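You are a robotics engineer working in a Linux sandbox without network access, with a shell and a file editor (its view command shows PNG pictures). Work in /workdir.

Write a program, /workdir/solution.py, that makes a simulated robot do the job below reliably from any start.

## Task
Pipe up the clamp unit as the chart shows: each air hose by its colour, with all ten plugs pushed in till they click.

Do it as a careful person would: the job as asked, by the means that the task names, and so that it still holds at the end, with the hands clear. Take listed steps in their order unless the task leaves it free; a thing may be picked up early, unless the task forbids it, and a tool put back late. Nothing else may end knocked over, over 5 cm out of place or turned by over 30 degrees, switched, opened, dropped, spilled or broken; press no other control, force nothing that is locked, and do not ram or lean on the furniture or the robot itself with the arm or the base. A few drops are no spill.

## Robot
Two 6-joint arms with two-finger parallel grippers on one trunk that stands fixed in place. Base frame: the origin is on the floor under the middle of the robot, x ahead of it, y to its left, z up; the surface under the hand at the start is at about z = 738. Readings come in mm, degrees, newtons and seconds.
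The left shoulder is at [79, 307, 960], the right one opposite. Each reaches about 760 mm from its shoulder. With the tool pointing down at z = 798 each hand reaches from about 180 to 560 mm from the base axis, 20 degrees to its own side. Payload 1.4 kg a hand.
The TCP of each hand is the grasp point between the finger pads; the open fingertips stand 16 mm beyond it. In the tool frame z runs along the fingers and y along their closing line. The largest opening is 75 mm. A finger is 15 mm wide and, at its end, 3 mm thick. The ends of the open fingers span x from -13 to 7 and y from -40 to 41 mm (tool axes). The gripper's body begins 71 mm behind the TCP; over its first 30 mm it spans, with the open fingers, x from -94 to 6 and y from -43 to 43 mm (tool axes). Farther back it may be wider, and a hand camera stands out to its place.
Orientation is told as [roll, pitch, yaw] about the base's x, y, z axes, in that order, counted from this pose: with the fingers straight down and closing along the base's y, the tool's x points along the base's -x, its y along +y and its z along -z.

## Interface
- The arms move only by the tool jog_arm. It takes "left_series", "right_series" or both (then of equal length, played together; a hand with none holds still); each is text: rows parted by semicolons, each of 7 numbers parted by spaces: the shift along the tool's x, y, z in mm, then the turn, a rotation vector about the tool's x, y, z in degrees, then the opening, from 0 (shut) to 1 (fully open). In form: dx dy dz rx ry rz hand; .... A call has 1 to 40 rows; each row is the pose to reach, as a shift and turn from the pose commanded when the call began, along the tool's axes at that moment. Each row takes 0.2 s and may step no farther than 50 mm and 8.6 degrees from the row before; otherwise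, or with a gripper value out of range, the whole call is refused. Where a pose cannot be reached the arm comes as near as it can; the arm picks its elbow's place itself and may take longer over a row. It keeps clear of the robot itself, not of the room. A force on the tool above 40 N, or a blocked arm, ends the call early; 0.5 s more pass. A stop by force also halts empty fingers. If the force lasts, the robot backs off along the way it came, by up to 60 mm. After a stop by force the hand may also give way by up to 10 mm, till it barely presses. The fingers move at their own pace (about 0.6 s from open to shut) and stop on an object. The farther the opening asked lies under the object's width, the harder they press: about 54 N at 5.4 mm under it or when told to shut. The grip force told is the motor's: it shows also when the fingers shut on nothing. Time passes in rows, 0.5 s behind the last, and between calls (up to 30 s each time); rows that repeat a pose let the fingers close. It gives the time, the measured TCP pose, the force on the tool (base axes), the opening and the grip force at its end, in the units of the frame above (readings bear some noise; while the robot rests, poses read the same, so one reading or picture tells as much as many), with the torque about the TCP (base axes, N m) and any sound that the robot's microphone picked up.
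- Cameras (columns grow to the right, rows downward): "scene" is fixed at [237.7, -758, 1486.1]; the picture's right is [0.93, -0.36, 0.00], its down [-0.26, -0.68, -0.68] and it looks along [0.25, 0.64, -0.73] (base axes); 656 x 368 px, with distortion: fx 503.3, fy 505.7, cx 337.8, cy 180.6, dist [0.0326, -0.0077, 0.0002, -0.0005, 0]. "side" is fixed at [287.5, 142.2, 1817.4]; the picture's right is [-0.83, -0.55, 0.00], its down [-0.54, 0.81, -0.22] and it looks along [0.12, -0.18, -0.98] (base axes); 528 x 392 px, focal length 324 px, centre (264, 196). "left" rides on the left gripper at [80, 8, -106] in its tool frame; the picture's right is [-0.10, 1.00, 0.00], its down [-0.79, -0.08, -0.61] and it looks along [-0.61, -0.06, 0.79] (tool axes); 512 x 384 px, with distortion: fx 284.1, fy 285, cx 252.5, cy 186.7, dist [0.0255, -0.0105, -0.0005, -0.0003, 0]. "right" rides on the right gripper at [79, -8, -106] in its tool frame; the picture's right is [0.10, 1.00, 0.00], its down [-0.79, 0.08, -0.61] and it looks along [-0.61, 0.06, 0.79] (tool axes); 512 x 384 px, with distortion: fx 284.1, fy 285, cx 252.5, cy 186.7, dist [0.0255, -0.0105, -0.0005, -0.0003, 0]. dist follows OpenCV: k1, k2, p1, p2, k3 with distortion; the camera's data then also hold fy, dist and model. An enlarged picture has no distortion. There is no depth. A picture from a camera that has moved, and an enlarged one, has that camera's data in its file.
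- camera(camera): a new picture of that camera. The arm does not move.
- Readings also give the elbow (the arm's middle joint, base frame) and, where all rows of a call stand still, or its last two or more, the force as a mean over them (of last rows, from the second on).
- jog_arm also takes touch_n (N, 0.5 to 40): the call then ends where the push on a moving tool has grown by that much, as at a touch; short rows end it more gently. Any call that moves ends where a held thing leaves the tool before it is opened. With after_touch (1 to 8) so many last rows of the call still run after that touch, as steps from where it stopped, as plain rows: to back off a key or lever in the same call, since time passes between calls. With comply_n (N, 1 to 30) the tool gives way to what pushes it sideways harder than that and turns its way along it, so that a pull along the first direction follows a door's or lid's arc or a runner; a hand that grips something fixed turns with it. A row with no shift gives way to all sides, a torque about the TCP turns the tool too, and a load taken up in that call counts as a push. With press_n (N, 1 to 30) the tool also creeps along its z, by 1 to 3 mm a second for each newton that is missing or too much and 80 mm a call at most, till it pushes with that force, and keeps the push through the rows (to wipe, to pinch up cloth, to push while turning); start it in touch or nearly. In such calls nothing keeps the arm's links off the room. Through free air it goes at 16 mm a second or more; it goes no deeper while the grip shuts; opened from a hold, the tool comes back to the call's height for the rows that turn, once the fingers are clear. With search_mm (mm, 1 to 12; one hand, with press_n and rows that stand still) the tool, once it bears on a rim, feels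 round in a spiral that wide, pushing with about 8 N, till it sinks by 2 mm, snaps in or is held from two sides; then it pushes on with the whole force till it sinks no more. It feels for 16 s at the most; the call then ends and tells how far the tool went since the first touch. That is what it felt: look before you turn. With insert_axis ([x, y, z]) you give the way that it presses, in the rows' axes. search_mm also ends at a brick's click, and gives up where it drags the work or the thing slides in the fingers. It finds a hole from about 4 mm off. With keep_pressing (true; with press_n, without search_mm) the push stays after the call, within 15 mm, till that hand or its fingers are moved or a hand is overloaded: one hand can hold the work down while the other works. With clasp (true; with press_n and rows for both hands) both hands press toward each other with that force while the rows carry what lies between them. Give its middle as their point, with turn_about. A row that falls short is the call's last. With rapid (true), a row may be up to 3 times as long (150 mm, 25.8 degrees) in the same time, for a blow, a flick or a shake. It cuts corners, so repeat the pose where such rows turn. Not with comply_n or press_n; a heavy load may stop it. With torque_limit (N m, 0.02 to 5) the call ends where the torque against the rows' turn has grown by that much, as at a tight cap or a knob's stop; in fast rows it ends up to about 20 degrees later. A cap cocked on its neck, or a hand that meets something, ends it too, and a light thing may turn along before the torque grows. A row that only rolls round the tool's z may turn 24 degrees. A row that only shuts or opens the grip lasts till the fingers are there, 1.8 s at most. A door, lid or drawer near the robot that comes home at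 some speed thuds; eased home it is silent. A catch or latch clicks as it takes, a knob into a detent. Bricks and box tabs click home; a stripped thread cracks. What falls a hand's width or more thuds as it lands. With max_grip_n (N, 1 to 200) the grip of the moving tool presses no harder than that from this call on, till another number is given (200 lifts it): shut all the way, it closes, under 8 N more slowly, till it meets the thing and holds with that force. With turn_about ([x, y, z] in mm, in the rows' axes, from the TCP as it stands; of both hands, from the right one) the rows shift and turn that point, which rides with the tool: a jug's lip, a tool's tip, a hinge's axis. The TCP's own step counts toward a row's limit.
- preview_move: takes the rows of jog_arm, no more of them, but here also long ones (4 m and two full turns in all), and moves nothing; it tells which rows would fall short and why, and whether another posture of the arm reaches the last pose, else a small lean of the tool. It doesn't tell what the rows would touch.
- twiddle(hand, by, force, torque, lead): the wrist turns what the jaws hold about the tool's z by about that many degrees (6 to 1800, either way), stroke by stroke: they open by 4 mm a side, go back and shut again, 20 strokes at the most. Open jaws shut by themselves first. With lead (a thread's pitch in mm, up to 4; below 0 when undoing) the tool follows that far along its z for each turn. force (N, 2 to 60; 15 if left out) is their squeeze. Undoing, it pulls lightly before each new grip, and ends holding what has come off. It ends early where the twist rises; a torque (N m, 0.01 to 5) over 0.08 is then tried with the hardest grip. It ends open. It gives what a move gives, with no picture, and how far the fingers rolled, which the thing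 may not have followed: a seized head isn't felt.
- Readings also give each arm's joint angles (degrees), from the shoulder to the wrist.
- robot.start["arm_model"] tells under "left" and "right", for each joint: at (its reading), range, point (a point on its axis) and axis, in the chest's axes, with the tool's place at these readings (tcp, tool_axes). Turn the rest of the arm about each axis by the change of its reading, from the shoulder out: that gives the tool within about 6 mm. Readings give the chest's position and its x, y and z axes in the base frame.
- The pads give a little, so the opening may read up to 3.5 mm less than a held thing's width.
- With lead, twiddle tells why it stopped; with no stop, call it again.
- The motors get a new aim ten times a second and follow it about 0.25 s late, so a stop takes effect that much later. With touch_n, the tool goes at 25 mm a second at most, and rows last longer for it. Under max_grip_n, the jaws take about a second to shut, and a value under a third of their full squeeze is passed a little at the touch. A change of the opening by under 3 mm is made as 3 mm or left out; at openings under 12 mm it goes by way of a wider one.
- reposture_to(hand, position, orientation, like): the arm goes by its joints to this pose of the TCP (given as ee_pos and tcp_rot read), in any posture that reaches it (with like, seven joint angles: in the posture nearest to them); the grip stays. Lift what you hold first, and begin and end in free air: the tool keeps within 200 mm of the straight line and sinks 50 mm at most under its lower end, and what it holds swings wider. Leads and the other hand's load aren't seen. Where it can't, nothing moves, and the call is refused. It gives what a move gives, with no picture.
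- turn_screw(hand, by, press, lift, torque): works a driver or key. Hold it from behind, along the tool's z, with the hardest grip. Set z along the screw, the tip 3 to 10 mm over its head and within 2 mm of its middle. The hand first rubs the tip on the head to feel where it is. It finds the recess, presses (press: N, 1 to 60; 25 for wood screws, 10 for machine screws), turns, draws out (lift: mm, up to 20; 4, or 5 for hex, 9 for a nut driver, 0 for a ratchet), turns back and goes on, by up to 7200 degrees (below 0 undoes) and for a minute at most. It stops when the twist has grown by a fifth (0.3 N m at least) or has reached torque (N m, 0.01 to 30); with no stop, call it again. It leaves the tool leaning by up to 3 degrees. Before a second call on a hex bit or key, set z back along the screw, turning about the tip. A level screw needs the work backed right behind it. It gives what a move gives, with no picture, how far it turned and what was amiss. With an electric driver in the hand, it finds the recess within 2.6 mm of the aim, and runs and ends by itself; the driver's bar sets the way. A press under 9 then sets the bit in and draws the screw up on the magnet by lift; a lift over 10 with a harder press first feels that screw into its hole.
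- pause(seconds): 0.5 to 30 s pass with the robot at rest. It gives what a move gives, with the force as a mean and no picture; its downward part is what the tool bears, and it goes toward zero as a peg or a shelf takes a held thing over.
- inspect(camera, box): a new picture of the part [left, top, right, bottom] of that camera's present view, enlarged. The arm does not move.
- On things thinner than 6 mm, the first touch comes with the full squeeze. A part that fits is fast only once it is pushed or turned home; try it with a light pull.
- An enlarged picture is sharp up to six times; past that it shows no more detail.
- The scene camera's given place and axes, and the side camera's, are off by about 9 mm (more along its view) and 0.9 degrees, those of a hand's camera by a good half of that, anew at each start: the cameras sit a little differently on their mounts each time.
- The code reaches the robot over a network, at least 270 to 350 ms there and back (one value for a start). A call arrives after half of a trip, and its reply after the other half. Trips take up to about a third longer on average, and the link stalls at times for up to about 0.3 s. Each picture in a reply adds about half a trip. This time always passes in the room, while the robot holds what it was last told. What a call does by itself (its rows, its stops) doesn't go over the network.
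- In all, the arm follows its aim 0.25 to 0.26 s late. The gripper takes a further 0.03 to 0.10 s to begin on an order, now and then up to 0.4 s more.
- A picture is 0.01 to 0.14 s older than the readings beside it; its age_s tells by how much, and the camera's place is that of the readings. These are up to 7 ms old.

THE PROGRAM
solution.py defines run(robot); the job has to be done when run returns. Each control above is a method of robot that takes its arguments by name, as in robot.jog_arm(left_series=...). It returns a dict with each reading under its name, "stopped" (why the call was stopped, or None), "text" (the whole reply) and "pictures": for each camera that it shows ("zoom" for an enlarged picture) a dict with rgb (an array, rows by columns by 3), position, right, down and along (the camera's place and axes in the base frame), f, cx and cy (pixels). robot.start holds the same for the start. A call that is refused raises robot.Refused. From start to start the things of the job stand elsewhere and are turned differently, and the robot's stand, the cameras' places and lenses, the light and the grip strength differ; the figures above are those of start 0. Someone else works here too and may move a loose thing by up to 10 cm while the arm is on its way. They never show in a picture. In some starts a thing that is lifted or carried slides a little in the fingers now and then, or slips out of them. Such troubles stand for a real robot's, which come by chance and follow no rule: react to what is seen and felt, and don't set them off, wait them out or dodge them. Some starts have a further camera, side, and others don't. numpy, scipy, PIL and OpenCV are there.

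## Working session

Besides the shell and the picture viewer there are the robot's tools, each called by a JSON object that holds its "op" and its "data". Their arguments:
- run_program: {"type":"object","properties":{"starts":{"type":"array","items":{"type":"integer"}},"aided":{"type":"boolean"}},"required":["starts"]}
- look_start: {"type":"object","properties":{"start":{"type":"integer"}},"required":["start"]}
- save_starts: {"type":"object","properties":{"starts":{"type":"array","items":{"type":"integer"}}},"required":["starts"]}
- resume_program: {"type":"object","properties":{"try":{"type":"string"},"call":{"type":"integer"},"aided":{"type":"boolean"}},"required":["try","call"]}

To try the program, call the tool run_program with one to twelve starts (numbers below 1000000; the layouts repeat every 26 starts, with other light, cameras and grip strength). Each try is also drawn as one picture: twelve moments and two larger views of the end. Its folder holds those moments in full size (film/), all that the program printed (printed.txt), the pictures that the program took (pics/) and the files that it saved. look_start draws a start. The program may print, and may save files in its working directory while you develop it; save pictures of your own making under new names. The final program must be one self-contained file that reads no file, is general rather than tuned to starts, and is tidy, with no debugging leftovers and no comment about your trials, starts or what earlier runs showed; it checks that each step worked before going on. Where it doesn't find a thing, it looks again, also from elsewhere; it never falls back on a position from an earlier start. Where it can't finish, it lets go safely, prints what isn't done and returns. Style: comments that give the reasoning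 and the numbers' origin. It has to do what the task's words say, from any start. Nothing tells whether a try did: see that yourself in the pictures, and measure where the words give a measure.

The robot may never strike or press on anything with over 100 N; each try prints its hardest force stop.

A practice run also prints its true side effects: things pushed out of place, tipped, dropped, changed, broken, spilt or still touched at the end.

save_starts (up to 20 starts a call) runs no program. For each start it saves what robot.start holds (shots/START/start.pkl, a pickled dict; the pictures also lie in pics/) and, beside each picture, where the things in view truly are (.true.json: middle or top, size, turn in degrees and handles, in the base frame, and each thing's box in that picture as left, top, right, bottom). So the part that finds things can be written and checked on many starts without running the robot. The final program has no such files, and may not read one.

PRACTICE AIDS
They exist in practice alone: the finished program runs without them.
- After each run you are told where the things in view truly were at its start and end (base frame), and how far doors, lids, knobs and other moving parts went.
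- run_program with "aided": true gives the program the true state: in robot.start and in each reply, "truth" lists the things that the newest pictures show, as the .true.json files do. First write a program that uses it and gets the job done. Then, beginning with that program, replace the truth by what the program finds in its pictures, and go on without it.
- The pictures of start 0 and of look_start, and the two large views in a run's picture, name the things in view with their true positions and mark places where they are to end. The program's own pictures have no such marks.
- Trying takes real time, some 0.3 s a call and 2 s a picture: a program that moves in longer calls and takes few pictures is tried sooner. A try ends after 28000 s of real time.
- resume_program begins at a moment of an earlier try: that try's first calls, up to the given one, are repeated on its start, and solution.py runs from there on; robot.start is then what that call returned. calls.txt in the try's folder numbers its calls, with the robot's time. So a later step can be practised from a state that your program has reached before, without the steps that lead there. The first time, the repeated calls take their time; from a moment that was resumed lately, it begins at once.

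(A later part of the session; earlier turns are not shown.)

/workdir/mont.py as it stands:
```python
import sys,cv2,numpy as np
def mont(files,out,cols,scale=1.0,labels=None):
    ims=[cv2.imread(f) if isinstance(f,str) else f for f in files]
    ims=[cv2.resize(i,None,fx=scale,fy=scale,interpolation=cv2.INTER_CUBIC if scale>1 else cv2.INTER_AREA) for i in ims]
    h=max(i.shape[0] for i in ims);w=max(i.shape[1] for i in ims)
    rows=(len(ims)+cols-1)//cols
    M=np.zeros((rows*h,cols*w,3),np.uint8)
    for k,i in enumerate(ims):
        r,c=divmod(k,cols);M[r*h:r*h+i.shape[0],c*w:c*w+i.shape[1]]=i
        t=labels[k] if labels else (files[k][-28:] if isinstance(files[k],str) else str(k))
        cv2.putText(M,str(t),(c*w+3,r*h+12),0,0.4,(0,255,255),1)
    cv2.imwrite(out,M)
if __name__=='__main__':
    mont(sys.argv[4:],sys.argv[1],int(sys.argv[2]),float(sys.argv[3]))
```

View /workdir/v/a.png

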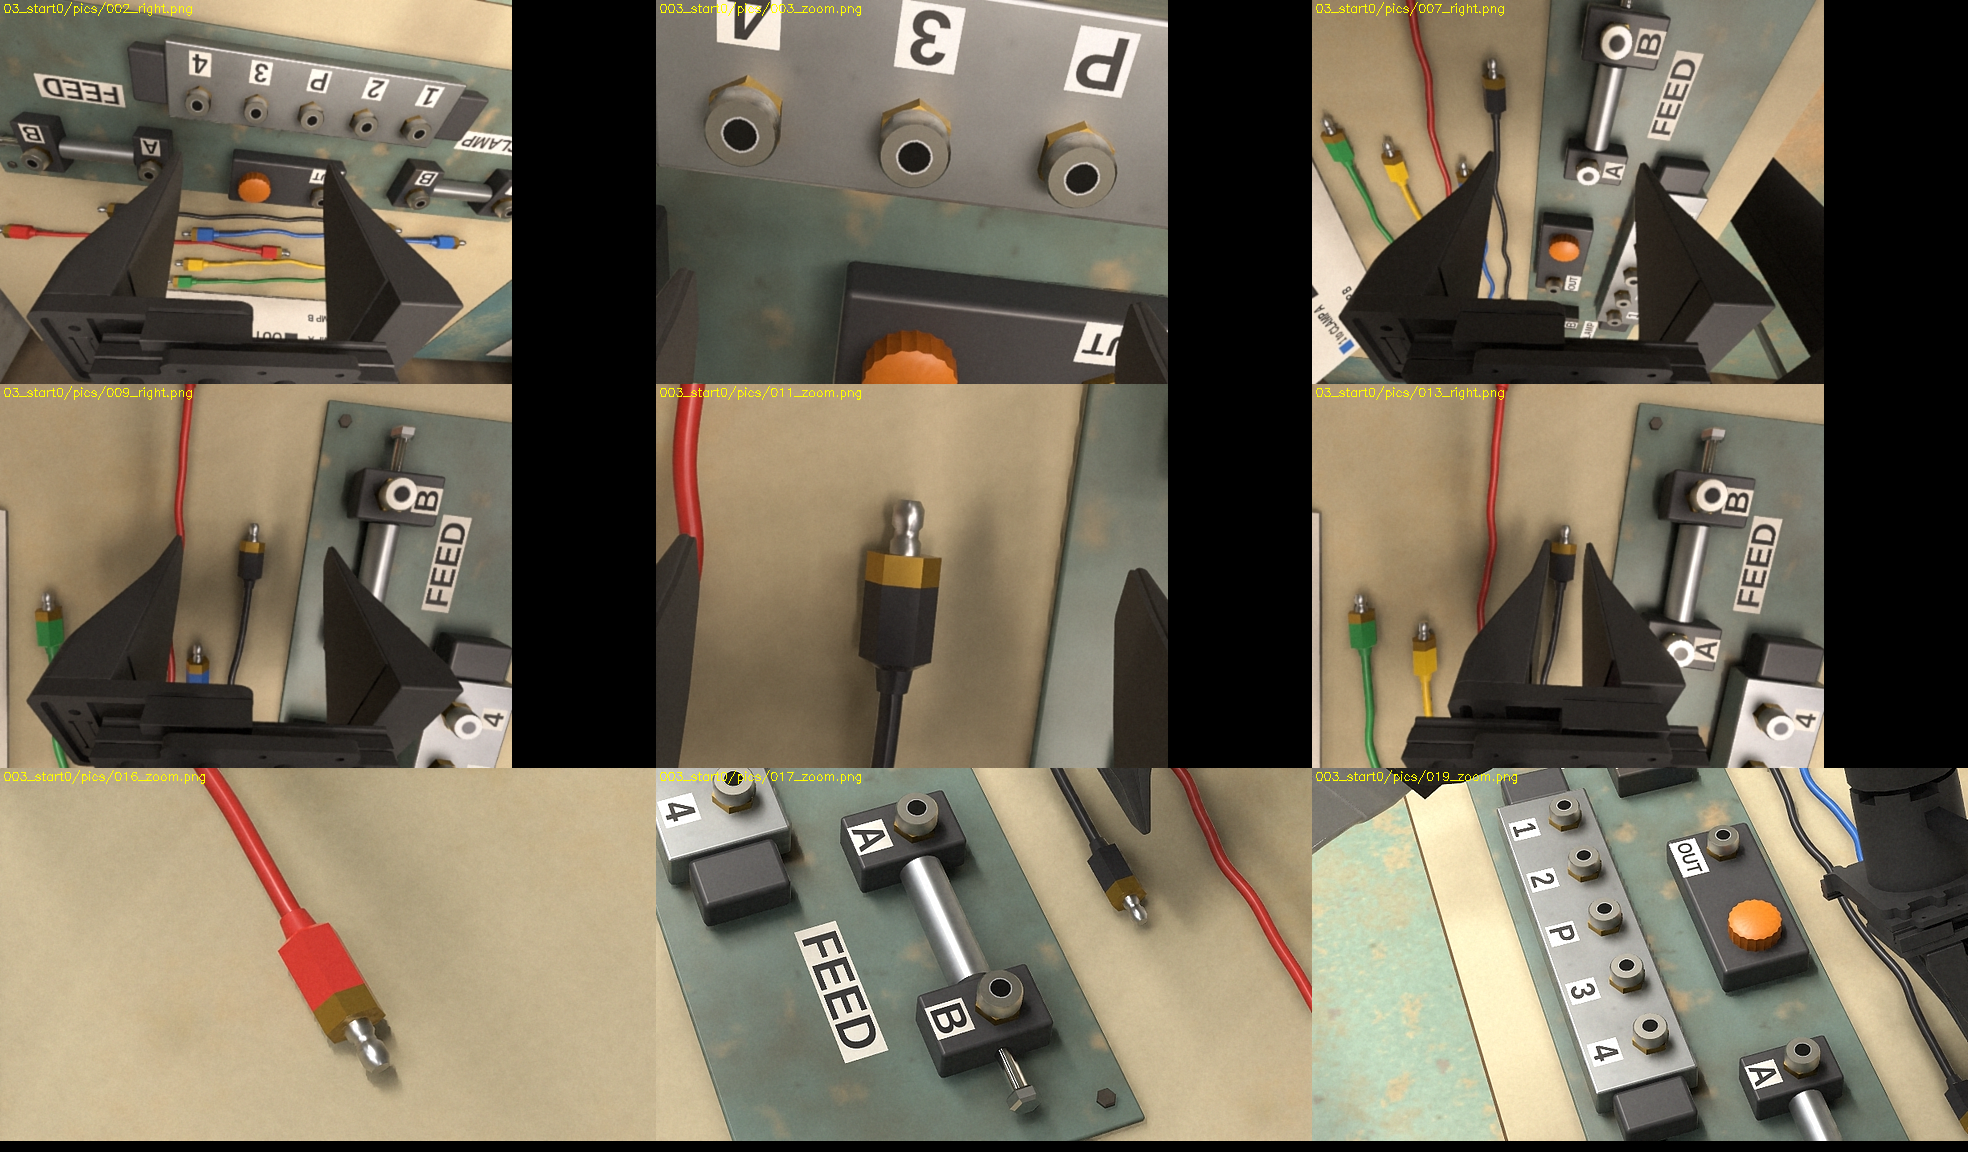

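```bash
cd /workdir; mkdir -p dev; cat > dev/kin.py <<'E'
import numpy as np
from scipy.spatial.transform import Rotation as Rot
R0=np.diag([-1.,1,-1])
def rot(rpy): return Rot.from_euler('xyz',rpy,degrees=True).as_matrix()@R0
def Rx(a): c,s=np.cos(a),np.sin(a);return np.array([[1,0,0],[0,c,-s],[0,s,c]])
def Ry(a): c,s=np.cos(a),np.sin(a);return np.array([[c,0,s],[0,1,0],[-s,0,c]])
def Rz(a): c,s=np.cos(a),np.sin(a);return np.array([[c,-s,0],[s,c,0],[0,0,1]])
SG={'left':-1,'right':1}
L1,L2,A2,L3,L4,OX=264.,np.hypot(245,60),np.arctan2(60,245),74.1,166.1,43.95
def q6(q): return np.array([q[0],q[1],q[3],q[4],q[5],q[6]],float)
def fk(side,q,z0=960.2,frames=False):
    s=SG[side];a=np.radians(q)
    b=np.array([60.,-300*s,z0]);R=Rz(s*a[0]);F=[(b,R[:,2]*s)]
    p=b+R@[20,0,0];R=R@Ry(a[1]);F.append((p,R[:,1]))
    p=p+R@[0,0,L1];R=R@Ry(a[2]);F.append((p,R[:,1]))
    p=p+R@[-60,0,245];R=R@Ry(a[3]);F.append((p,R[:,1]))
    p=p+R@[0,0,L3];R=R@Rx(s*(a[4]-np.pi/2));F.append((p,R[:,0]*s))
    R=R@Rz(s*a[5]);F.append((p,R[:,2]*s))
    p=p+R@[OX,0,L4]
    return (p,R,F) if frames else (p,R)
LO=np.array([-148,-88,2,-88,2,-118.]);HI=np.array([173,118,175,88,178,118.])
def ik(side,p,R,z0=960.2):
    s=SG[side]
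    w=np.array(p)-R@[OX,0,L4]-[60,-300*s,z0]
    az=np.arctan2(w[1],w[0]);M=Rz(-az)@R
    z=M[:,2];pit=np.arctan2(z[0],z[2])%(2*np.pi);b=-np.arcsin(z[1])
    N=Rx(-b)@Ry(-pit)@M;c=np.arctan2(N[1,0],N[0,0])
    r=np.hypot(w[0],w[1])-20-L3*np.sin(pit);h=w[2]-L3*np.cos(pit)
    k=(r*r+h*h-L1*L1-L2*L2)/(2*L1*L2)
    if abs(k)>1:return None
    e=np.arccos(k);sh=np.arctan2(r,h)-np.arctan2(L2*np.sin(e),L1+L2*np.cos(e))
    return np.degrees([s*az,sh,e+A2,pit-sh-e-A2,s*b+np.pi/2,s*c])
def ok(q,m=3): return q is not None and np.all(q>LO+m) and np.all(q<HI-m)
if __name__=='__main__':
    import pickle
    for k in range(0,26,5):
        st=pickle.load(open(f'/workdir/shots/{k}/start.pkl','rb'))
        for side in SG:
            m=st['arm_model'][side];q=q6(m['at']);p,R=fk(side,q,0)
            print(st['chest position'],np.round(p-m['tcp'],2),np.abs(R.T-m['tool_axes']).max().round(4),np.round(ik(side,p,R,0)-q,3))
            c=st['pictures'][side];Rt=rot(st[side+'_tcp_rot'])
            print('   cam',np.round(Rt.T@(c['position']-st[side+'_ee_pos']),1),np.round(Rt.T@c['right'],3),np.round(Rt.T@c['along'],3),c['f'],c['cx'],c['cy'],c.get('dist'),c['rgb'].shape, st['pictures']['scene']['f'],st['pictures']['scene']['rgb'].shape)
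E
python3 dev/kin.py
```

```text
[0.1, 0.1, 960.2] [ 0.02 -0.    0.13] 0.0001 [ 0. -0.  0. -0.  0.  0.]
   cam [  80.5    7.9 -104.9] [-0.097  0.995  0.   ] [-0.609 -0.059  0.791] 284.1 252.5 186.7 [ 0.0255 -0.0105 -0.0005 -0.0003  0.    ] (384, 512, 3) 503.3 (368, 656, 3)
[0.1, 0.1, 960.2] [ 0.04 -0.03  0.07] 0.0002 [ 0. -0.  0.  0.  0.  0.]
   cam [  78.6   -6.6 -107. ] [ 0.098  0.995 -0.   ] [-0.608  0.06   0.792] 284.1 252.5 186.7 [ 0.0255 -0.0105 -0.0005 -0.0003  0.    ] (384, 512, 3) 503.3 (368, 656, 3)
[0.1, 0.0, 959.9] [ 0.05 -0.    0.15] 0.0001 [ 0.  0.  0. -0.  0. -0.]
   cam [  80.5    7.8 -105.1] [-0.096  0.995 -0.   ] [-0.609 -0.058  0.791] 284.1 252.5 186.7 [ 0.0255 -0.0105 -0.0005 -0.0003  0.    ] (384, 512, 3) 503.4 (368, 656, 3)
[0.1, 0.0, 959.9] [ 0.04 -0.02  0.03] 0.0002 [ 0.  0.  0.  0.  0. -0.]
   cam [  78.8   -6.5 -106.9] [0.099 0.995 0.   ] [-0.609  0.061  0.791] 284.1 252.5 186.7 [ 0.0255 -0.0105 -0.0005 -0.0003  0.    ] (384, 512, 3) 503.4 (368, 656, 3)
[0.0, -0.1, 960.0] [0.04 0.01 0.06] 0.0001 [ 0. -0.  0. -0.  0. -0.]
   cam [  80.1    7.6 -105.1] [-0.096  0.995  0.   ] [-0.609 -0.059  0.791] 284.1 252.5 186.7 [ 0.0255 -0.0105 -0.0005 -0.0003  0.    ] (384, 512, 3) 503.4 (368, 656, 3)
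[0.0, -0.1, 960.0] [ 0.05 -0.03  0.09] 0.0001 [-0. -0.  0.  0.  0. -0.]
   cam [  78.8   -6.5 -106.9] [ 0.098  0.995 -0.001] [-0.609  0.06   0.791] 284.1 252.5 186.7 [ 0.0255 -0.0105 -0.0005 -0.0003  0.    ] (384, 512, 3) 503.4 (368, 656, 3)
[-0.0, -0.1, 960.0] [0.11 0.02 0.07] 0.0001 [ 0.  0.  0. -0.  0.  0.]
   cam [  80.2    7.7 -104.8] [-0.098  0.995  0.   ] [-0.608 -0.06   0.792] 284.1 252.5 186.7 [ 0.0255 -0.0105 -0.0005 -0.0003  0.    ] (384, 512, 3) 503.4 (368, 656, 3)
[-0.0, -0.1, 960.0] [ 0.07 -0.07  0.14] 0.0001 [ 0. -0.  0.  0.  0.  0.]
   cam [  79.2   -6.4 -106.6] [ 0.097  0.995 -0.001] [-0.609  0.06   0.791] 284.1 252.5 186.7 [ 0.0255 -0.0105 -0.0005 -0.0003  0.    ] (384, 512, 3) 503.4 (368, 656, 3)
[0.0, -0.0, 960.0] [ 0.1  -0.06  0.13] 0.0002 [ 0.  0. -0. -0.  0.  0.]
   cam [  80.3    7.7 -104.8] [-0.097  0.995 -0.   ] [-0.609 -0.059  0.791] 284.1 252.5 186.7 [ 0.0255 -0.0105 -0.0005 -0.0003  0.    ] (384, 512, 3) 503.4 (368, 656, 3)
[0.0, -0.0, 960.0] [0.06 0.01 0.13] 0.0001 [ 0. -0.  0. -0.  0.  0.]
   cam [  78.7   -6.4 -106.9] [ 0.097  0.995 -0.001] [-0.608  0.06   0.792] 284.1 252.5 186.7 [ 0.0255 -0.0105 -0.0005 -0.0003  0.    ] (384, 512, 3) 503.4 (368, 656, 3)
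[0.2, 0.2, 960.0] [ 0.02 -0.02  0.09] 0.0002 [-0. -0.  0.  0.  0.  0.]
   cam [  80.3    7.9 -105. ] [-0.095  0.995 -0.001] [-0.61  -0.058  0.79 ] 284.1 252.5 186.7 [ 0.0255 -0.0105 -0.0005 -0.0003  0.    ] (384, 512, 3) 503.4 (368, 656, 3)
[0.2, 0.2, 960.0] [ 0.04 -0.02  0.08] 0.0001 [ 0.  0.  0. -0.  0.  0.]
   cam [  78.9   -6.7 -106.8] [ 0.099  0.995 -0.001] [-0.61   0.062  0.79 ] 284.1 252.5 186.7 [ 0.0255 -0.0105 -0.0005 -0.0003  0.    ] (384, 512, 3) 503.4 (368, 656, 3)
```

```bash
cd /workdir; sed -i 's/74.1,166.1,43.95/74.2,166.1,44.0/' dev/kin.py; cat > dev/rig.py <<'E'
import numpy as np,pickle,time
from kin import *
np.set_printoptions(precision=1,suppress=True,linewidth=200)
LOG=[]
class Arm:
    def __init__(s,robot,side):
        s.r=robot;s.side=side;s.take(robot.start)
        s.p=s.mp.copy();s.R=s.mR.copy();s.g=s.w/75 if s.gf<5 else 0
    def take(s,o):
        d=s.side;s.o=o
        s.mp=np.array(o[d+'_ee_pos']);s.mR=rot(o[d+'_tcp_rot']);s.q=q6(o[d+'_joint angles']);s.w=o[d+'_grip_width'];s.f=np.array(o[d+'_wrist_force']);s.gf=o[d+'_grip_force']
    def rows(s,poses,tag='',**kw):
        for i in range(0,len(poses),40):
            P=poses[i:i+40]
            rows=';'.join(' '.join('%.3f'%x for x in [*(s.R.T@(p-s.p)),*Rot.from_matrix(s.R.T@R).as_rotvec(degrees=True),s.g]) for p,R in P)
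            o=s.r.jog_arm(**{s.side+'_series':rows},**kw);s.take(o)
            s.p,s.R=np.array(P[-1][0],float),P[-1][1]
            qc=ik(s.side,s.p,s.R)
            extra={k:v for k,v in o.items() if not k.startswith(('left','right','chest','text','time','truth','pictures')) and v}
            print(tag,o['time_s'],'cmd',s.p,'err',s.mp-s.p,'dq',None if qc is None else s.q-qc,'F',s.f,'w',s.w,s.gf,extra or '')
            if o['stopped']:
                s.p=s.mp.copy();s.R=s.mR.copy();break
        return o
    def go(s,p=None,R=None,g=None,step=30,hold=0,tag='go',**kw):
        if g is not None:s.g=g
        p=s.p if p is None else np.array(p,float);R=s.R if R is None else R
        w=Rot.from_matrix(s.R.T@R).as_rotvec()
        n=int(max(np.linalg.norm(p-s.p)/step,np.degrees(np.linalg.norm(w))/7))+1
        return s.rows([(s.p+(p-s.p)*k/n,s.R@Rot.from_rotvec(w*k/n).as_matrix()) for k in list(range(1,n+1))+[n]*hold],tag=tag,**kw)
    def goq(s,q,hold=0,tag='goq'):
        q0=ik(s.side,s.p,s.R);n=2
        while 1:
            P=[fk(s.side,q0+(q-q0)*k/n) for k in range(n+1)]
            if all(np.linalg.norm(a[0]-b[0])<35 and Rot.from_matrix(a[1].T@b[1]).magnitude()<.13 for a,b in zip(P,P[1:])):break
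            n+=1
        return s.rows(P[1:]+P[-1:]*hold,tag=tag)
    def snap(s,box=None,cam=None,tag=''):
        cam=cam or s.side
        o=s.r.camera(camera=cam) if box is None else s.r.inspect(camera=cam,box=[int(b) for b in box])
        p=dict(list(o['pictures'].values())[0]);p.update(q=s.q.copy(),side=s.side,cam=cam,mp=s.mp,mR=s.mR,w=s.w,truth=o.get('truth'),tag=tag,box=box)
        LOG.append(p);return p
def save(): pickle.dump(LOG,open('log.pkl','wb'))
def proj(c,P):
    d=np.array(P)-c['position'];z=d@c['along']
    return np.stack([c['cx']+c['f']*(d@c['right'])/z,c['cy']+c['f']*(d@c['down'])/z],-1)
E
cat > solution.py <<'E'
import sys;sys.path.insert(0,'/workdir/dev')
from rig import *
def run(robot):
    rng=np.random.default_rng(1)
    for side in ('right','left'):
        a=Arm(robot,side);q0=a.q.copy()
        a.snap();a.snap([0,0,512,384])
        n=0
        while n<(26 if side=='right' else 12):
            tgt=np.array([450,-170+rng.uniform(-120,120),770]) if side=='right' else np.array([450,-100+rng.uniform(-100,100),770])
            R=rot([rng.uniform(-30,30),rng.uniform(-25,40),rng.uniform(-110,110)])
            al=R@[-.61,0,.79]
            c=tgt-al*rng.uniform(220,380);p=c-R@[80,0,-106]
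            q=ik(side,p,R)
            if not ok(q,6) or p[2]<850 or p[0]>520 or np.abs(q-a.q).max()>80:continue
            if min(fk(side,a.q+(q-a.q)*t)[0][2] for t in np.linspace(0,1,20))<845:continue
            a.goq(q,hold=2);a.go(hold=3);a.snap([0,0,512,384],tag='cal');a.snap([128,0,384,192],tag='calz');n+=1
        a.goq(q0)
        if side=='right':
            a.go([420,-200,860],rot([0,-20,0]),hold=3)
            for d in [(1,0,0)]*4+[(-1,0,0)]*4+[(0,1,0)]*4+[(0,-1,0)]*4+[(0,0,1)]*4+[(0,0,-1)]*4:
                a.go(a.p+d,hold=2,tag='small');a.snap([128,0,384,192],tag='small')
            for k in range(3):
                a.take(robot.pause(seconds=1));print(a.mp-a.p)
            a.goq(q0)
        for g in (1,.6,.3,.2,0):
            a.go(g=g,hold=3);a.snap([0,0,512,384],tag='fing');a.snap([150,90,370,255],tag='fingz')
    for b in ([260,60,400,140],[260,130,400,210],[280,200,420,280],[300,270,440,350]):
        a.snap(b,cam='scene',tag='scene')
    save()
E
```

```text
(no output)
```

{"op": "run_program", "data": {"starts": [0], "aided": true}}

```text
start 0: the simulator could not run this start; take another
```

```bash
cd /workdir; ls runs runs/004*; tail -20 runs/004*/printed.txt; tail -3 runs/004*/calls.txt
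```

```text
runs:
003_start0
004_start0

runs/004_start0:
pics
printed.txt
solution.py
goq 200.2 cmd [ 309.4 -279.7  963.9] err [ 3.9 -0.4 -9.6] dq [ 0.3  0.8  1.2 -2.2  1.   1.2] F [-1.   0.3 -2.8] w 75.0 0.2 
go 201.8 cmd [ 309.4 -279.7  963.9] err [-2.1 -0.5 -8.3] dq [ 0.3  0.8  1.2 -0.8  0.7  0.8] F [-1.5  1.1 -3.5] w 75.0 0.1 
go 204.7 cmd [ 309.4 -279.7  963.9] err [-2.1 -0.4 -8.3] dq [ 0.3  0.8  1.2 -0.7  0.7  0.8] F [-1.  -0.2 -2.9] w 45.1 0.0 
go 207.7 cmd [ 309.4 -279.7  963.9] err [-2.2 -0.5 -8.3] dq [ 0.3  0.8  1.2 -0.7  0.8  0.8] F [ 0.1 -0.1 -1.8] w 23.0 0.0 
go 210.4 cmd [ 309.4 -279.7  963.9] err [-2.2 -0.4 -8.2] dq [ 0.3  0.8  1.2 -0.7  0.8  0.8] F [-0.7  0.2 -2. ] w 15.1 0.0 
go 213.4 cmd [ 309.4 -279.7  963.9] err [-2.3 -0.3 -8.2] dq [ 0.3  0.8  1.2 -0.7  0.8  0.8] F [-1.2  0.8 -2.4] w 0.0 41.2 
goq 220.9 cmd [343.8 -91.7 864.9] err [-3.3 -2.3  9.5] dq [ 0.2 -1.6  0.8 -0.1 -1.  -0.6] F [-7.4 10.6 -2.5] w 75.0 0.1 
go 222.6 cmd [343.8 -91.7 864.9] err [-3.  -2.3 10.4] dq [ 0.2 -1.6  0.5  0.1 -0.9 -0.6] F [-5.9 10.  -1.8] w 75.0 0.1 
goq 226.8 cmd [377.2 141.7 864.7] err [-0.9  1.9 -5.1] dq [ 0.   1.3 -0.8  0.9  0.7  0.8] F [ 5.8 -2.7 -0.9] w 75.0 0.1 
go 228.5 cmd [377.2 141.7 864.7] err [-1.   1.9 -6.1] dq [ 0.   1.3 -0.6  0.7  0.7  0.7] F [ 6.1 -3.2 -0.1] w 75.0 0.1 
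goq 231.7 cmd [458.2 110.6 875.8] err [1.1 0.3 3.8] dq [-0.3 -0.9  0.6 -0.7 -0.5  1. ] F [-9.5  3.6 -1.9] w 75.0 0.0 
go 233.3 cmd [458.2 110.6 875.8] err [1.  0.5 3.9] dq [-0.3 -0.9  0.5 -0.6 -0.4  0.9] F [-9.   5.1 -1.8] w 75.0 0.0 
goq 237.3 cmd [314.1  82.2 942.3] err [ 2.6  1.4 -2.3] dq [-0.6  1.3 -1.1  0.9 -0.6 -1.2] F [ 5.5 -2.1  1.9] w 75.0 0.0 
go 239.0 cmd [314.1  82.2 942.3] err [ 2.7  1.3 -2.3] dq [-0.6  1.3 -1.1  0.8 -0.6 -1. ] F [ 6.2 -1.7  0.1] w 75.0 0.0 
goq 243.1 cmd [341.3 -21.7 931.6] err [-1.8  9.2  1.7] dq [-0.5 -1.2  0.9  0.9  0.8 -1.2] F [-5.1  5.2 -1.5] w 75.0 0.0 
go 244.8 cmd [341.3 -21.7 931.6] err [-1.8  9.1  1.7] dq [-0.5 -1.2  0.9  0.9  0.8 -1.1] F [-6.   5.2 -0.9] w 75.0 0.1 
goq 248.2 cmd [ 395.7 -117.3  884.6] err [-4.1  8.5  3.8] dq [-0.6 -1.6  1.8  0.5 -0.7 -1.3] F [-5.7  6.5 -1. ] w 75.0 0.1 
go 249.9 cmd [ 395.7 -117.3  884.6] err [-4.   8.4  3.9] dq [-0.6 -1.6  1.8  0.5 -0.6 -1.1] F [-5.9  5.9 -1.1] w 75.0 0.0 
goq 255.4 cmd [275.7 -47.4 853.9] err [-0.1  1.  -9.8] dq [-0.5  2.1 -1.5  1.3 -1.1  1. ] F [ 2.4 -7.7 -0.5] w 75.0 0.0 
go 257.1 cmd [275.7 -47.4 853.9] err [-0.   1.1 -9.8] dq [-0.5  2.1 -1.5  1.3 -1.   0.9] F [ 2.4 -8.5 -1.3] w 75.0 0.1 tail: cannot open 'runs/004*/calls.txt' for reading: No such file or directory
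```

```bash
cd /workdir; cat > dev/dog.py <<'E'
import threading,os,sys,time,faulthandler
def dog(sec):
    def f():
        time.sleep(sec);print('WATCHDOG');sys.stdout.flush()
        import traceback
        for fr in sys._current_frames().values(): traceback.print_stack(fr,file=sys.stdout)
        sys.stdout.flush()
        import _thread;_thread.interrupt_main();time.sleep(20);os._exit(1)
    threading.Thread(target=f,daemon=True).start()
E
grep -A3 small runs/004*/printed.txt | cut -c1-150; head -12 runs/004*/printed.txt; ls runs/004*/pics | wc -l; ls -l --time-style=full-iso runs/004*/ runs/004*/pics | sed -n '1,8p;$p'
python3 - <<'E'
s=open('solution.py').read()
s=s.replace("def run(robot):\n","from dog import dog\ndef run(robot):\n    dog(900)\n")
s=s.replace("        while n<(26 if side=='right' else 12):\n","        for it in range(20000):\n            if n>=(26 if side=='right' else 12):break\n")
s=s.replace("for t in np.linspace(0,1,20))<845","for t in np.linspace(0,1,20))<838")
s=s.replace("    save()","    save();print('real',time.time()-T0)").replace("    dog(900)","    dog(900);T0=time.time()")
open('solution.py','w').write(s)
s=open('dev/rig.py').read()
s=s.replace("        while 1:\n","        for _ in range(200):\n")
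open('dev/rig.py','w').write(s)
E
```

```text
small 145.3 cmd [ 421. -200.  860.] err [ 2.3 -1.9  8. ] dq [-0.6 -0.8 -0.8  1.  -1.1 -1. ] F [-0.1 -0.9  2.6] w 75.0 0.0 
small 147.3 cmd [ 422. -200.  860.] err [ 0.9 -1.9  6.1] dq [-0.6 -0.7 -0.6  1.  -1.  -1. ] F [-1.1 -1.5  1.5] w 75.0 0.1 
small 149.4 cmd [ 423. -200.  860.] err [-0.1 -1.9  5.9] dq [-0.6 -0.9 -0.3  0.9 -0.9 -0.9] F [-3.1 -2.2  1.7] w 75.0 0.1 
small 151.4 cmd [ 424. -200.  860.] err [-1.6 -1.6  4.7] dq [-0.5 -0.9 -0.   0.8 -0.9 -0.8] F [-3.  -3.3 -0.5] w 75.0 0.1 
small 153.4 cmd [ 423. -200.  860.] err [-1.  -0.9  4.5] dq [-0.5 -0.7 -0.3  0.9 -0.9 -0.7] F [-2.6 -2.6 -0.1] w 75.0 0.0 
small 155.5 cmd [ 422. -200.  860.] err [ 0.  -0.9  4.5] dq [-0.5 -0.5 -0.6  1.  -0.9 -0.8] F [-1.6 -2.3  1.1] w 75.0 0.1 
small 157.5 cmd [ 421. -200.  860.] err [ 0.9 -0.9  4.5] dq [-0.5 -0.3 -0.7  1.  -1.  -0.8] F [2.4 0.  0.9] w 75.0 0.0 
small 159.6 cmd [ 420. -200.  860.] err [ 1.9 -0.9  4.5] dq [-0.6 -0.1 -1.   1.1 -1.  -0.9] F [1.8 0.  1.4] w 75.0 0.1 
small 161.6 cmd [ 420. -199.  860.] err [ 2.  -1.1  4.5] dq [-0.5 -0.2 -0.9  1.1 -0.9 -0.9] F [ 1.3 -1.2  0.6] w 75.0 0.1 
small 163.6 cmd [ 420. -198.  860.] err [ 1.6 -0.4  4.5] dq [-0.5 -0.3 -0.9  1.  -1.  -0.8] F [ 0.3 -1.3  0.4] w 75.0 0.1 
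small 165.5 cmd [ 420. -197.  860.] err [ 1.3 -1.   4.6] dq [-0.5 -0.3 -0.7  1.  -0.9 -0.9] F [ 2.  -0.8  1.8] w 75.0 0.1 
small 167.6 cmd [ 420. -196.  860.] err [ 1.4 -2.   4.6] dq [-0.7 -0.4 -0.8  0.9 -1.  -1. ] F [-0.6 -1.9  1.8] w 75.0 0.0 
small 169.6 cmd [ 420. -197.  860.] err [ 1.4 -1.   4.6] dq [-0.5 -0.3 -0.8  1.  -0.9 -0.9] F [ 0.3 -1.3  1.4] w 75.0 0.1 
small 171.6 cmd [ 420. -198.  860.] err [ 1.3 -0.1  4.6] dq [-0.4 -0.3 -0.8  1.  -0.9 -0.7] F [0.3 0.3 0.9] w 75.0 0.1 
small 173.6 cmd [ 420. -199.  860.] err [1.4 0.9 4.6] dq [-0.2 -0.2 -0.9  1.1 -0.8 -0.6] F [1.9 0.7 2.3] w 75.0 0.1 
small 175.6 cmd [ 420. -200.  860.] err [1.4 1.9 4.6] dq [-0.1 -0.1 -1.   1.1 -0.8 -0.5] F [2.4 0.4 2.3] w 75.0 0.0 
small 177.6 cmd [ 420. -200.  861.] err [1.4 1.8 3.6] dq [-0.1 -0.  -0.9  0.9 -0.8 -0.5] F [ 1.3 -0.1  0.8] w 75.0 0.0 
small 179.7 cmd [ 420. -200.  862.] err [1.4 1.6 2.6] dq [-0.1  0.1 -0.7  0.7 -0.8 -0.5] F [1.  0.7 1.2] w 75.0 0.2 
small 181.8 cmd [ 420. -200.  863.] err [1.4 1.8 1.7] dq [-0.1  0.1 -0.6  0.4 -0.8 -0.5] F [ 0.5 -0.7 -0.4] w 75.0 0.1 
small 183.8 cmd [ 420. -200.  864.] err [1.3 1.8 0.7] dq [-0.1  0.2 -0.5  0.2 -0.8 -0.5] F [ 1.1 -0.5 -0.6] w 75.0 0.1 
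small 185.8 cmd [ 420. -200.  863.] err [1.3 1.8 1.7] dq [-0.1  0.1 -0.6  0.4 -0.8 -0.5] F [ 0.7 -0.3  0.7] w 75.0 0.0 
small 187.9 cmd [ 420. -200.  862.] err [1.3 1.8 2.7] dq [-0.1  0.1 -0.7  0.7 -0.8 -0.5] F [1.3 0.  0. ] w 75.0 0.1 
small 189.8 cmd [ 420. -200.  861.] err [1.4 1.7 3.6] dq [-0.1 -0.  -1.   0.9 -0.8 -0.5] F [-0.2 -0.8  1.3] w 75.0 0.1 
small 191.9 cmd [ 420. -200.  860.] err [1.4 1.7 4.6] dq [-0.1 -0.1 -1.   1.1 -0.8 -0.5] F [ 1.  -0.8  1.8] w 75.0 0.0 
[1.4 1.7 4.6]
[1.4 1.7 4.6]
[1.4 1.7 4.6]
goq 4.0 cmd [ 413.5 -191.8  870.6] err [-7.6 -7.2  3.3] dq [-0.4 -1.3  1.3  0.9  0.7  0.8] F [-6.  -3.2 -0.9] w 75.0 0.1 
go 5.7 cmd [ 413.5 -191.8  870.6] err [-7.5 -7.2  3.3] dq [-0.4 -1.3  1.3  0.9  0.7  0.7] F [-6.  -2.5 -1.2] w 75.0 0.1 
goq 9.5 cmd [ 442.7 -243.   970. ] err [ 3.9  7.8 -3.9] dq [ 0.5  1.1 -0.9 -0.5 -1.2  0.9] F [4.9 2.6 1.3] w 75.0 0.0 
go 11.3 cmd [ 442.7 -243.   970. ] err [ 4.   7.8 -3.9] dq [ 0.5  1.1 -0.9 -0.5 -1.2  0.8] F [4.9 3.  1.8] w 75.0 0.1 
goq 15.0 cmd [ 364.3 -203.2  929.3] err [5.6 4.5 4.2] dq [-0.3 -1.  -0.5 -1.1 -1.3 -1.2] F [ 1.4 -0.5  1.9] w 75.0 0.1 
go 16.7 cmd [ 364.3 -203.2  929.3] err [5.6 4.4 4.2] dq [-0.3 -1.  -0.5 -1.1 -1.3 -1.1] F [ 1.1 -0.6  2.2] w 75.0 0.0 
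goq 19.5 cmd [ 329.  -231.5  953.9] err [ 3.   3.5 -7.4] dq [-0.3  1.2 -0.4 -1.  -1.3 -0.8] F [5.3 2.7 0.2] w 75.0 0.1 
go 21.2 cmd [ 329.  -231.5  953.9] err [ 2.9  3.4 -7.3] dq [-0.3  1.2 -0.4 -1.  -1.2 -0.6] F [5.1 2.6 0.5] w 75.0 0.1 
goq 24.2 cmd [ 363.5 -284.   986. ] err [-4.6 -1.9 -8. ] dq [ 0.5  0.7  1.5 -0.2  1.   1.1] F [-0.9  1.1 -2.3] w 75.0 0.0 
go 25.9 cmd [ 363.5 -284.   986. ] err [-4.5 -1.8 -8.1] dq [ 0.5  0.7  1.5 -0.2  1.   0.9] F [-0.5  0.7 -2.4] w 75.0 0.0 
goq 29.1 cmd [ 317.8 -312.1  891.7] err [ 1.  -1.   1.6] dq [ 0.3  0.9 -1.   1.1  0.9 -0.2] F [2.6 1.9 1.9] w 75.0 0.0 
go 30.7 cmd [ 317.8 -312.1  891.7] err [ 1.3 -0.8  1.6] dq [ 0.3  0.9 -1.   1.   0.8 -0.2] F [4.3 2.3 1.4] w 75.0 0.0 
216
runs/004_start0/:
total 28
drwxr-xr-x 2 agent agent 12288 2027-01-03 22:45:35.326185421 +0000 pics
-rw-r--r-- 1 agent agent 11940 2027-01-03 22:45:34.333176731 +0000 printed.txt
-rw-r--r-- 1 agent agent  1573 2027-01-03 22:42:50.889489092 +0000 solution.py

runs/004_start0/pics:
total 31712
-rw-r--r-- 1 agent agent 265772 1970-01-01 00:00:00.000000000 +0000 238_zoom.png
```

{"op": "run_program", "data": {"starts": [0], "aided": true}}

```text
start 0: the program ran to its end; ended at 304 s after 245 calls; force stops 0; side effects: none; picture: runs/005_start0/film.png
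truly, at the start (base frame, mm): black air hose middle [561.0, -183.0, 742.0]; black hose plug middle [564.0, -17.0, 746.0], turned -11.0 degrees; black hose plug middle [557.0, -349.0, 746.0], turned -14.0 degrees; blue air hose middle [587.0, -89.0, 742.0]; blue hose plug middle [581.0, 77.0, 746.0], turned -7.0 degrees; blue hose plug middle [592.0, -255.0, 746.0], turned -8.0 degrees; red air hose middle [614.0, -315.0, 742.0]; red hose plug middle [622.0, -149.0, 746.0], turned -13.0 degrees; red hose plug middle [604.0, -481.0, 746.0], turned -14.0 degrees; yellow air hose middle [654.0, -103.0, 742.0]; yellow hose plug middle [649.0, 63.0, 746.0], turned -4.0 degrees; yellow hose plug middle [658.0, -269.0, 746.0], turned -7.0 degrees; green air hose middle [697.0, -121.0, 742.0]; green hose plug middle [689.0, 45.0, 746.0], turned -7.0 degrees; green hose plug middle [705.0, -287.0, 746.0], turned -11.0 degrees; bronze element middle [523.0, 357.0, 759.0], turned -93.0 degrees
truly, at the end (base frame, mm): black air hose middle [561.0, -183.0, 742.0]; black hose plug middle [564.0, -17.0, 746.0], turned -11.0 degrees; black hose plug middle [557.0, -349.0, 746.0], turned -14.0 degrees; blue air hose middle [587.0, -89.0, 742.0]; blue hose plug middle [581.0, 77.0, 746.0], turned -7.0 degrees; blue hose plug middle [592.0, -255.0, 746.0], turned -8.0 degrees; red air hose middle [614.0, -315.0, 742.0]; red hose plug middle [622.0, -149.0, 746.0], turned -13.0 degrees; red hose plug middle [604.0, -481.0, 746.0], turned -14.0 degrees; yellow air hose middle [654.0, -103.0, 742.0]; yellow hose plug middle [649.0, 63.0, 746.0], turned -4.0 degrees; yellow hose plug middle [658.0, -269.0, 746.0], turned -7.0 degrees; green air hose middle [697.0, -121.0, 742.0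]; green hose plug middle [689.0, 45.0, 746.0], turned -7.0 degrees; green hose plug middle [705.0, -287.0, 746.0], turned -11.0 degrees; bronze element middle [523.0, 357.0, 759.0], turned -93.0 degrees
4 -1.3  1.1  0.5  0.9 -0.8] F [-5.2  5.1 -2. ] w 75.0 0.1 
goq 247.9 cmd [ 395.7 -117.3  884.6] err [-4.6  8.4  3.5] dq [-0.5 -1.7  1.8  0.6 -0.5 -1.4] F [-5.6  7.8 -1.1] w 75.0 0.1 
go 249.6 cmd [ 395.7 -117.3  884.6] err [-4.5  8.4  3.5] dq [-0.5 -1.7  1.8  0.6 -0.5 -1.3] F [-6.3  5.5 -0.6] w 75.0 0.1 
goq 255.0 cmd [275.7 -47.4 853.9] err [  0.1   1.  -10. ] dq [-0.6  1.8 -1.   0.7 -1.1  0.9] F [ 3.  -7.4 -0.3] w 75.0 0.1 
go 256.7 cmd [275.7 -47.4 853.9] err [  0.2   1.  -10. ] dq [-0.6  1.8 -1.   0.7 -1.   0.8] F [ 2.9 -6.1 -1.5] w 75.0 0.1 
goq 260.0 cmd [364.4  75.5 894.9] err [ 5.4 -3.2 -8.1] dq [ 0.   1.7 -0.5 -1.4  0.8  1.2] F [ 4.8 -4.  -0.2] w 75.0 0.1 
go 261.6 cmd [364.4  75.5 894.9] err [ 5.2 -3.4 -8.1] dq [ 0.   1.7 -0.5 -1.4  0.7  1.1] F [ 4.4 -2.7 -0.4] w 75.0 0.1 
goq 264.6 cmd [367.8   3.2 872.9] err [5.  2.9 3.3] dq [-0.4 -0.9  0.6 -0.8  0.8 -0.9] F [-6.   6.9 -1. ] w 75.0 0.1 
go 266.3 cmd [367.8   3.2 872.9] err [5.  3.1 3.9] dq [-0.4 -0.9  0.4 -0.6  0.7 -0.9] F [-6.3  6.2 -1.1] w 75.0 0.1 
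goq 269.8 cmd [ 372.9 -112.5  856.1] err [4.3 3.8 7.8] dq [-0.4 -2.1  2.1 -1.3  0.7 -1.1] F [-7.7  8.6 -1.4] w 75.0 0.1 
go 271.4 cmd [ 372.9 -112.5  856.1] err [4.1 3.9 7.7] dq [-0.4 -2.1  2.1 -1.2  0.7 -1. ] F [-8.4  8.7 -1.7] w 75.0 0.0 
goq 274.8 cmd [391.7 -34.6 930. ] err [  4.1   0.8 -14.1] dq [ 0.   1.4 -0.1 -1.3  1.3 -0.9] F [ 7.5 -5.   0.9] w 75.0 0.0 
go 276.5 cmd [391.7 -34.6 930. ] err [  3.3   0.9 -13.6] dq [ 0.   1.4 -0.1 -1.1  1.2 -0.9] F [ 6.9 -4.2  0.3] w 75.0 0.1 
goq 279.7 cmd [ 359.3 -122.9  879.8] err [ -4.3   2.4 -12.8] dq [-0.1  1.4  0.3  0.4 -0.9 -0.1] F [ 8.4 -7.9 -0.1] w 75.0 0.0 
go 281.4 cmd [ 359.3 -122.9  879.8] err [ -4.    2.4 -12.9] dq [-0.1  1.4  0.3  0.3 -0.8 -0.1] F [ 8.1 -7.9 -0.1] w 75.0 0.1 
goq 287.4 cmd [297.2 402.7 963.8] err [ 7.6 -3.1 -2.3] dq [ 0.5  1.1 -0.9 -0.6 -0.6  2. ] F [5.3 1.3 2.1] w 75.0 0.1 
go 289.0 cmd [297.2 402.7 963.8] err [ 7.  -2.3 -2. ] dq [ 0.5  1.1 -0.9 -0.5 -0.6  1.2] F [5.6 1.2 2.2] w 75.0 0.1 
go 292.0 cmd [297.2 402.7 963.8] err [ 6.7 -2.  -2.2] dq [ 0.4  1.1 -0.9 -0.4 -0.6  0.9] F [6.2 0.4 1.4] w 45.1 0.0 
go 294.9 cmd [297.2 402.7 963.8] err [ 6.  -2.2 -2.2] dq [ 0.4  0.9 -0.7 -0.5 -0.5  0.9] F [5.6 0.1 2.2] w 23.0 0.0 
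go 297.9 cmd [297.2 402.7 963.8] err [ 5.7 -2.4 -2.2] dq [ 0.4  1.  -0.7 -0.4 -0.5  0.8] F [4.3 0.  0.6] w 15.1 0.2 
go 300.8 cmd [297.2 402.7 963.8] err [ 5.7 -2.2 -2.1] dq [ 0.4  0.9 -0.7 -0.4 -0.4  0.9] F [ 5.  -0.1  1.8] w 0.0 41.3 
real 196.75350332260132
```

```bash
cd /workdir; rm -rf runs/004_start0/pics; cat > dev/show.py <<'E'
import sys,pickle,cv2
sys.path.insert(0,'/workdir')
from mont import mont
L=pickle.load(open(sys.argv[1]+'/log.pkl','rb'))
idx=eval(sys.argv[2]);cols=int(sys.argv[3]);sc=float(sys.argv[4])
mont([L[i]['rgb'][:,:,::-1].copy() for i in idx],'/workdir/v/a.png',cols,sc,['%d %s'%(i,L[i]['tag']) for i in idx])
E
python3 dev/show.py runs/005_start0 "[i for i,p in enumerate(L) if p['tag']=='cal'][:16]" 4 0.9
```

```text
(no output)
```

View /workdir/v/a.png

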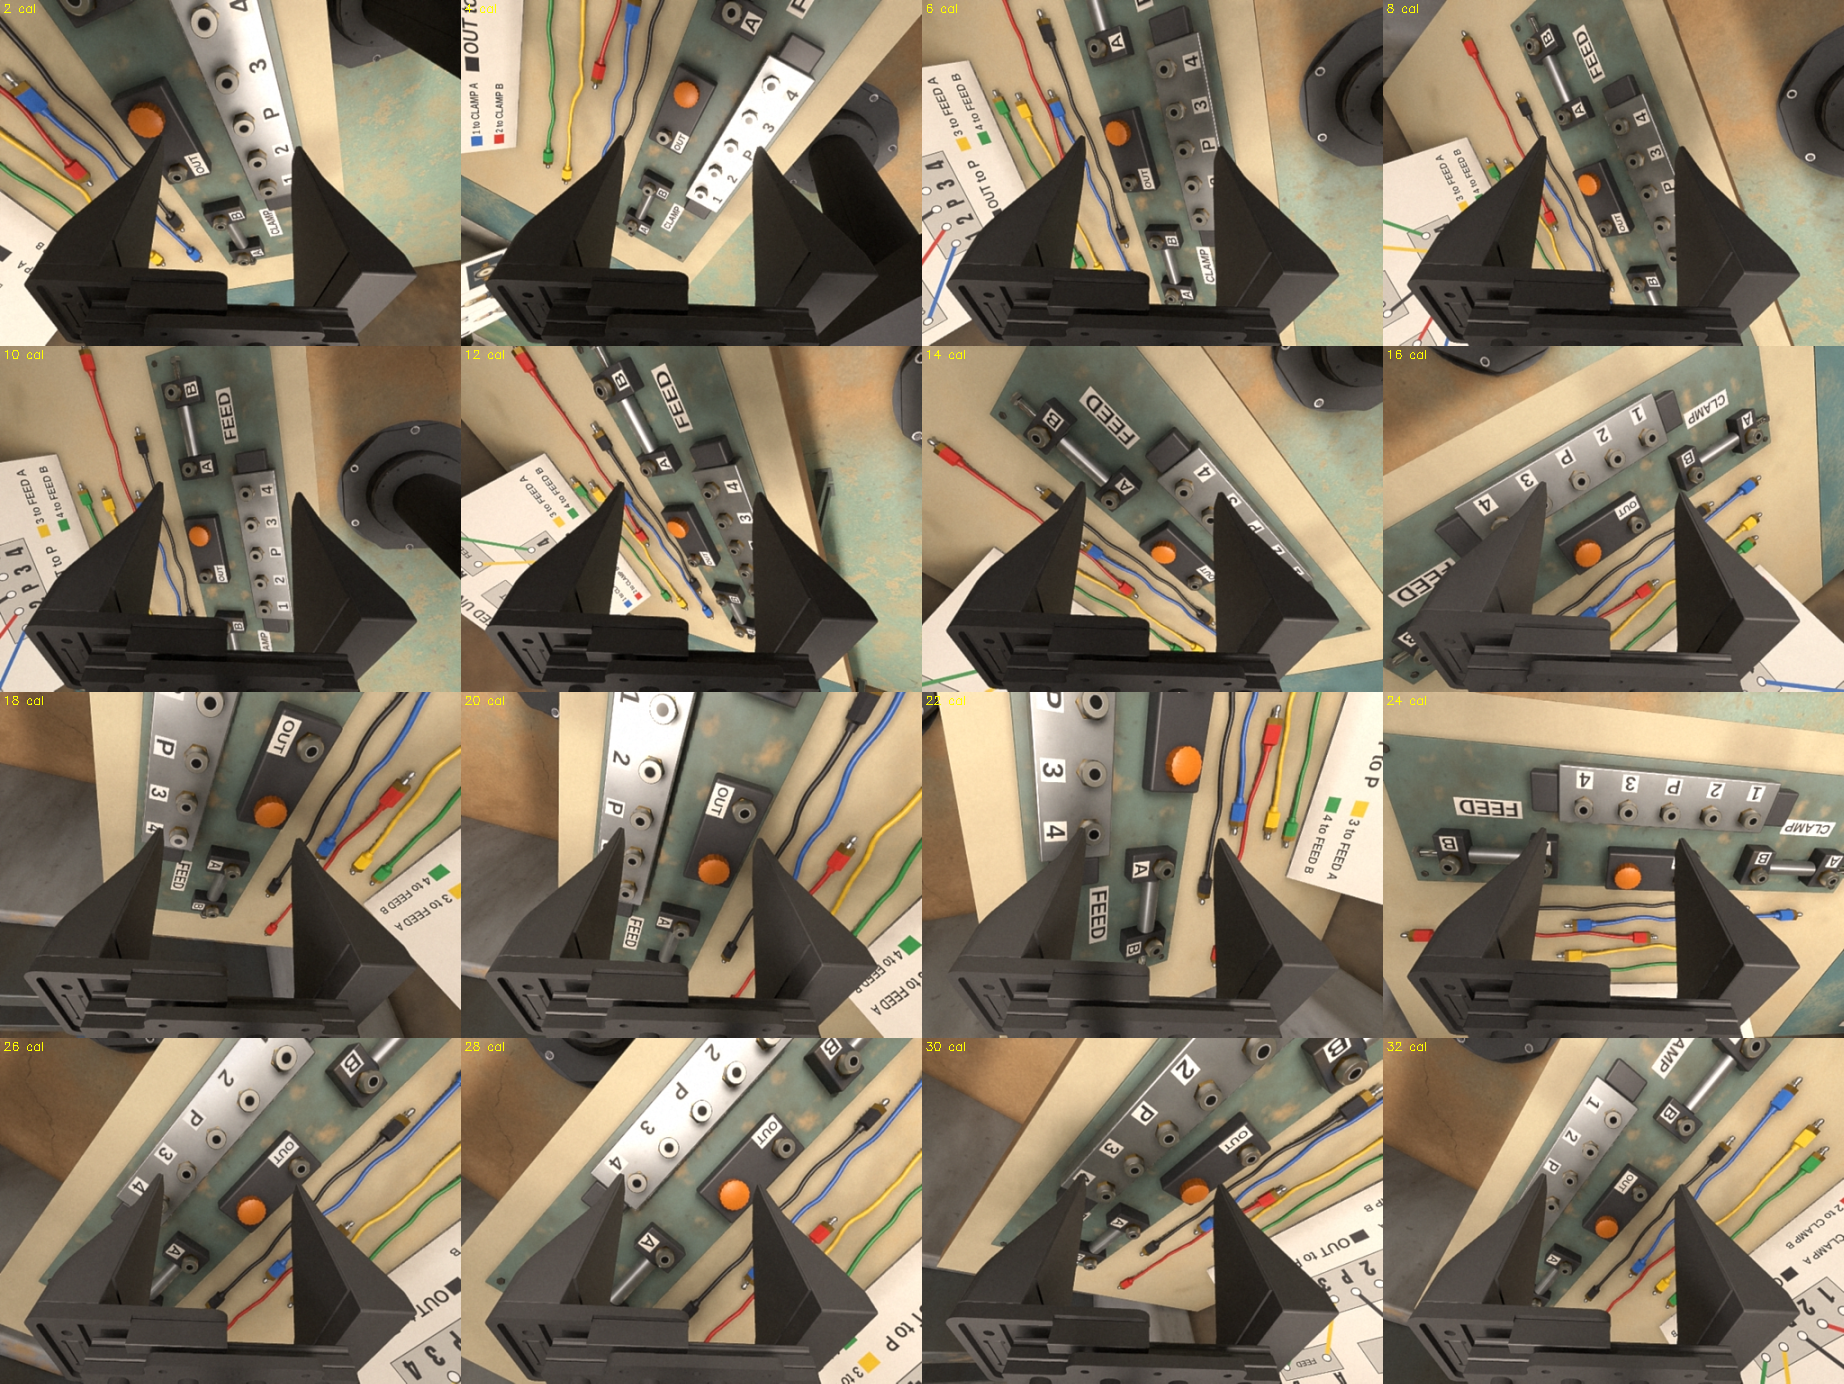

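```bash
cd /workdir; python3 dev/show.py runs/005_start0 "[i for i,p in enumerate(L) if p['tag']=='scene']" 2 1; cp v/a.png v/b.png; python3 dev/show.py runs/005_start0 "[0,10,16,24]" 2 2
```

```text
(no output)
```

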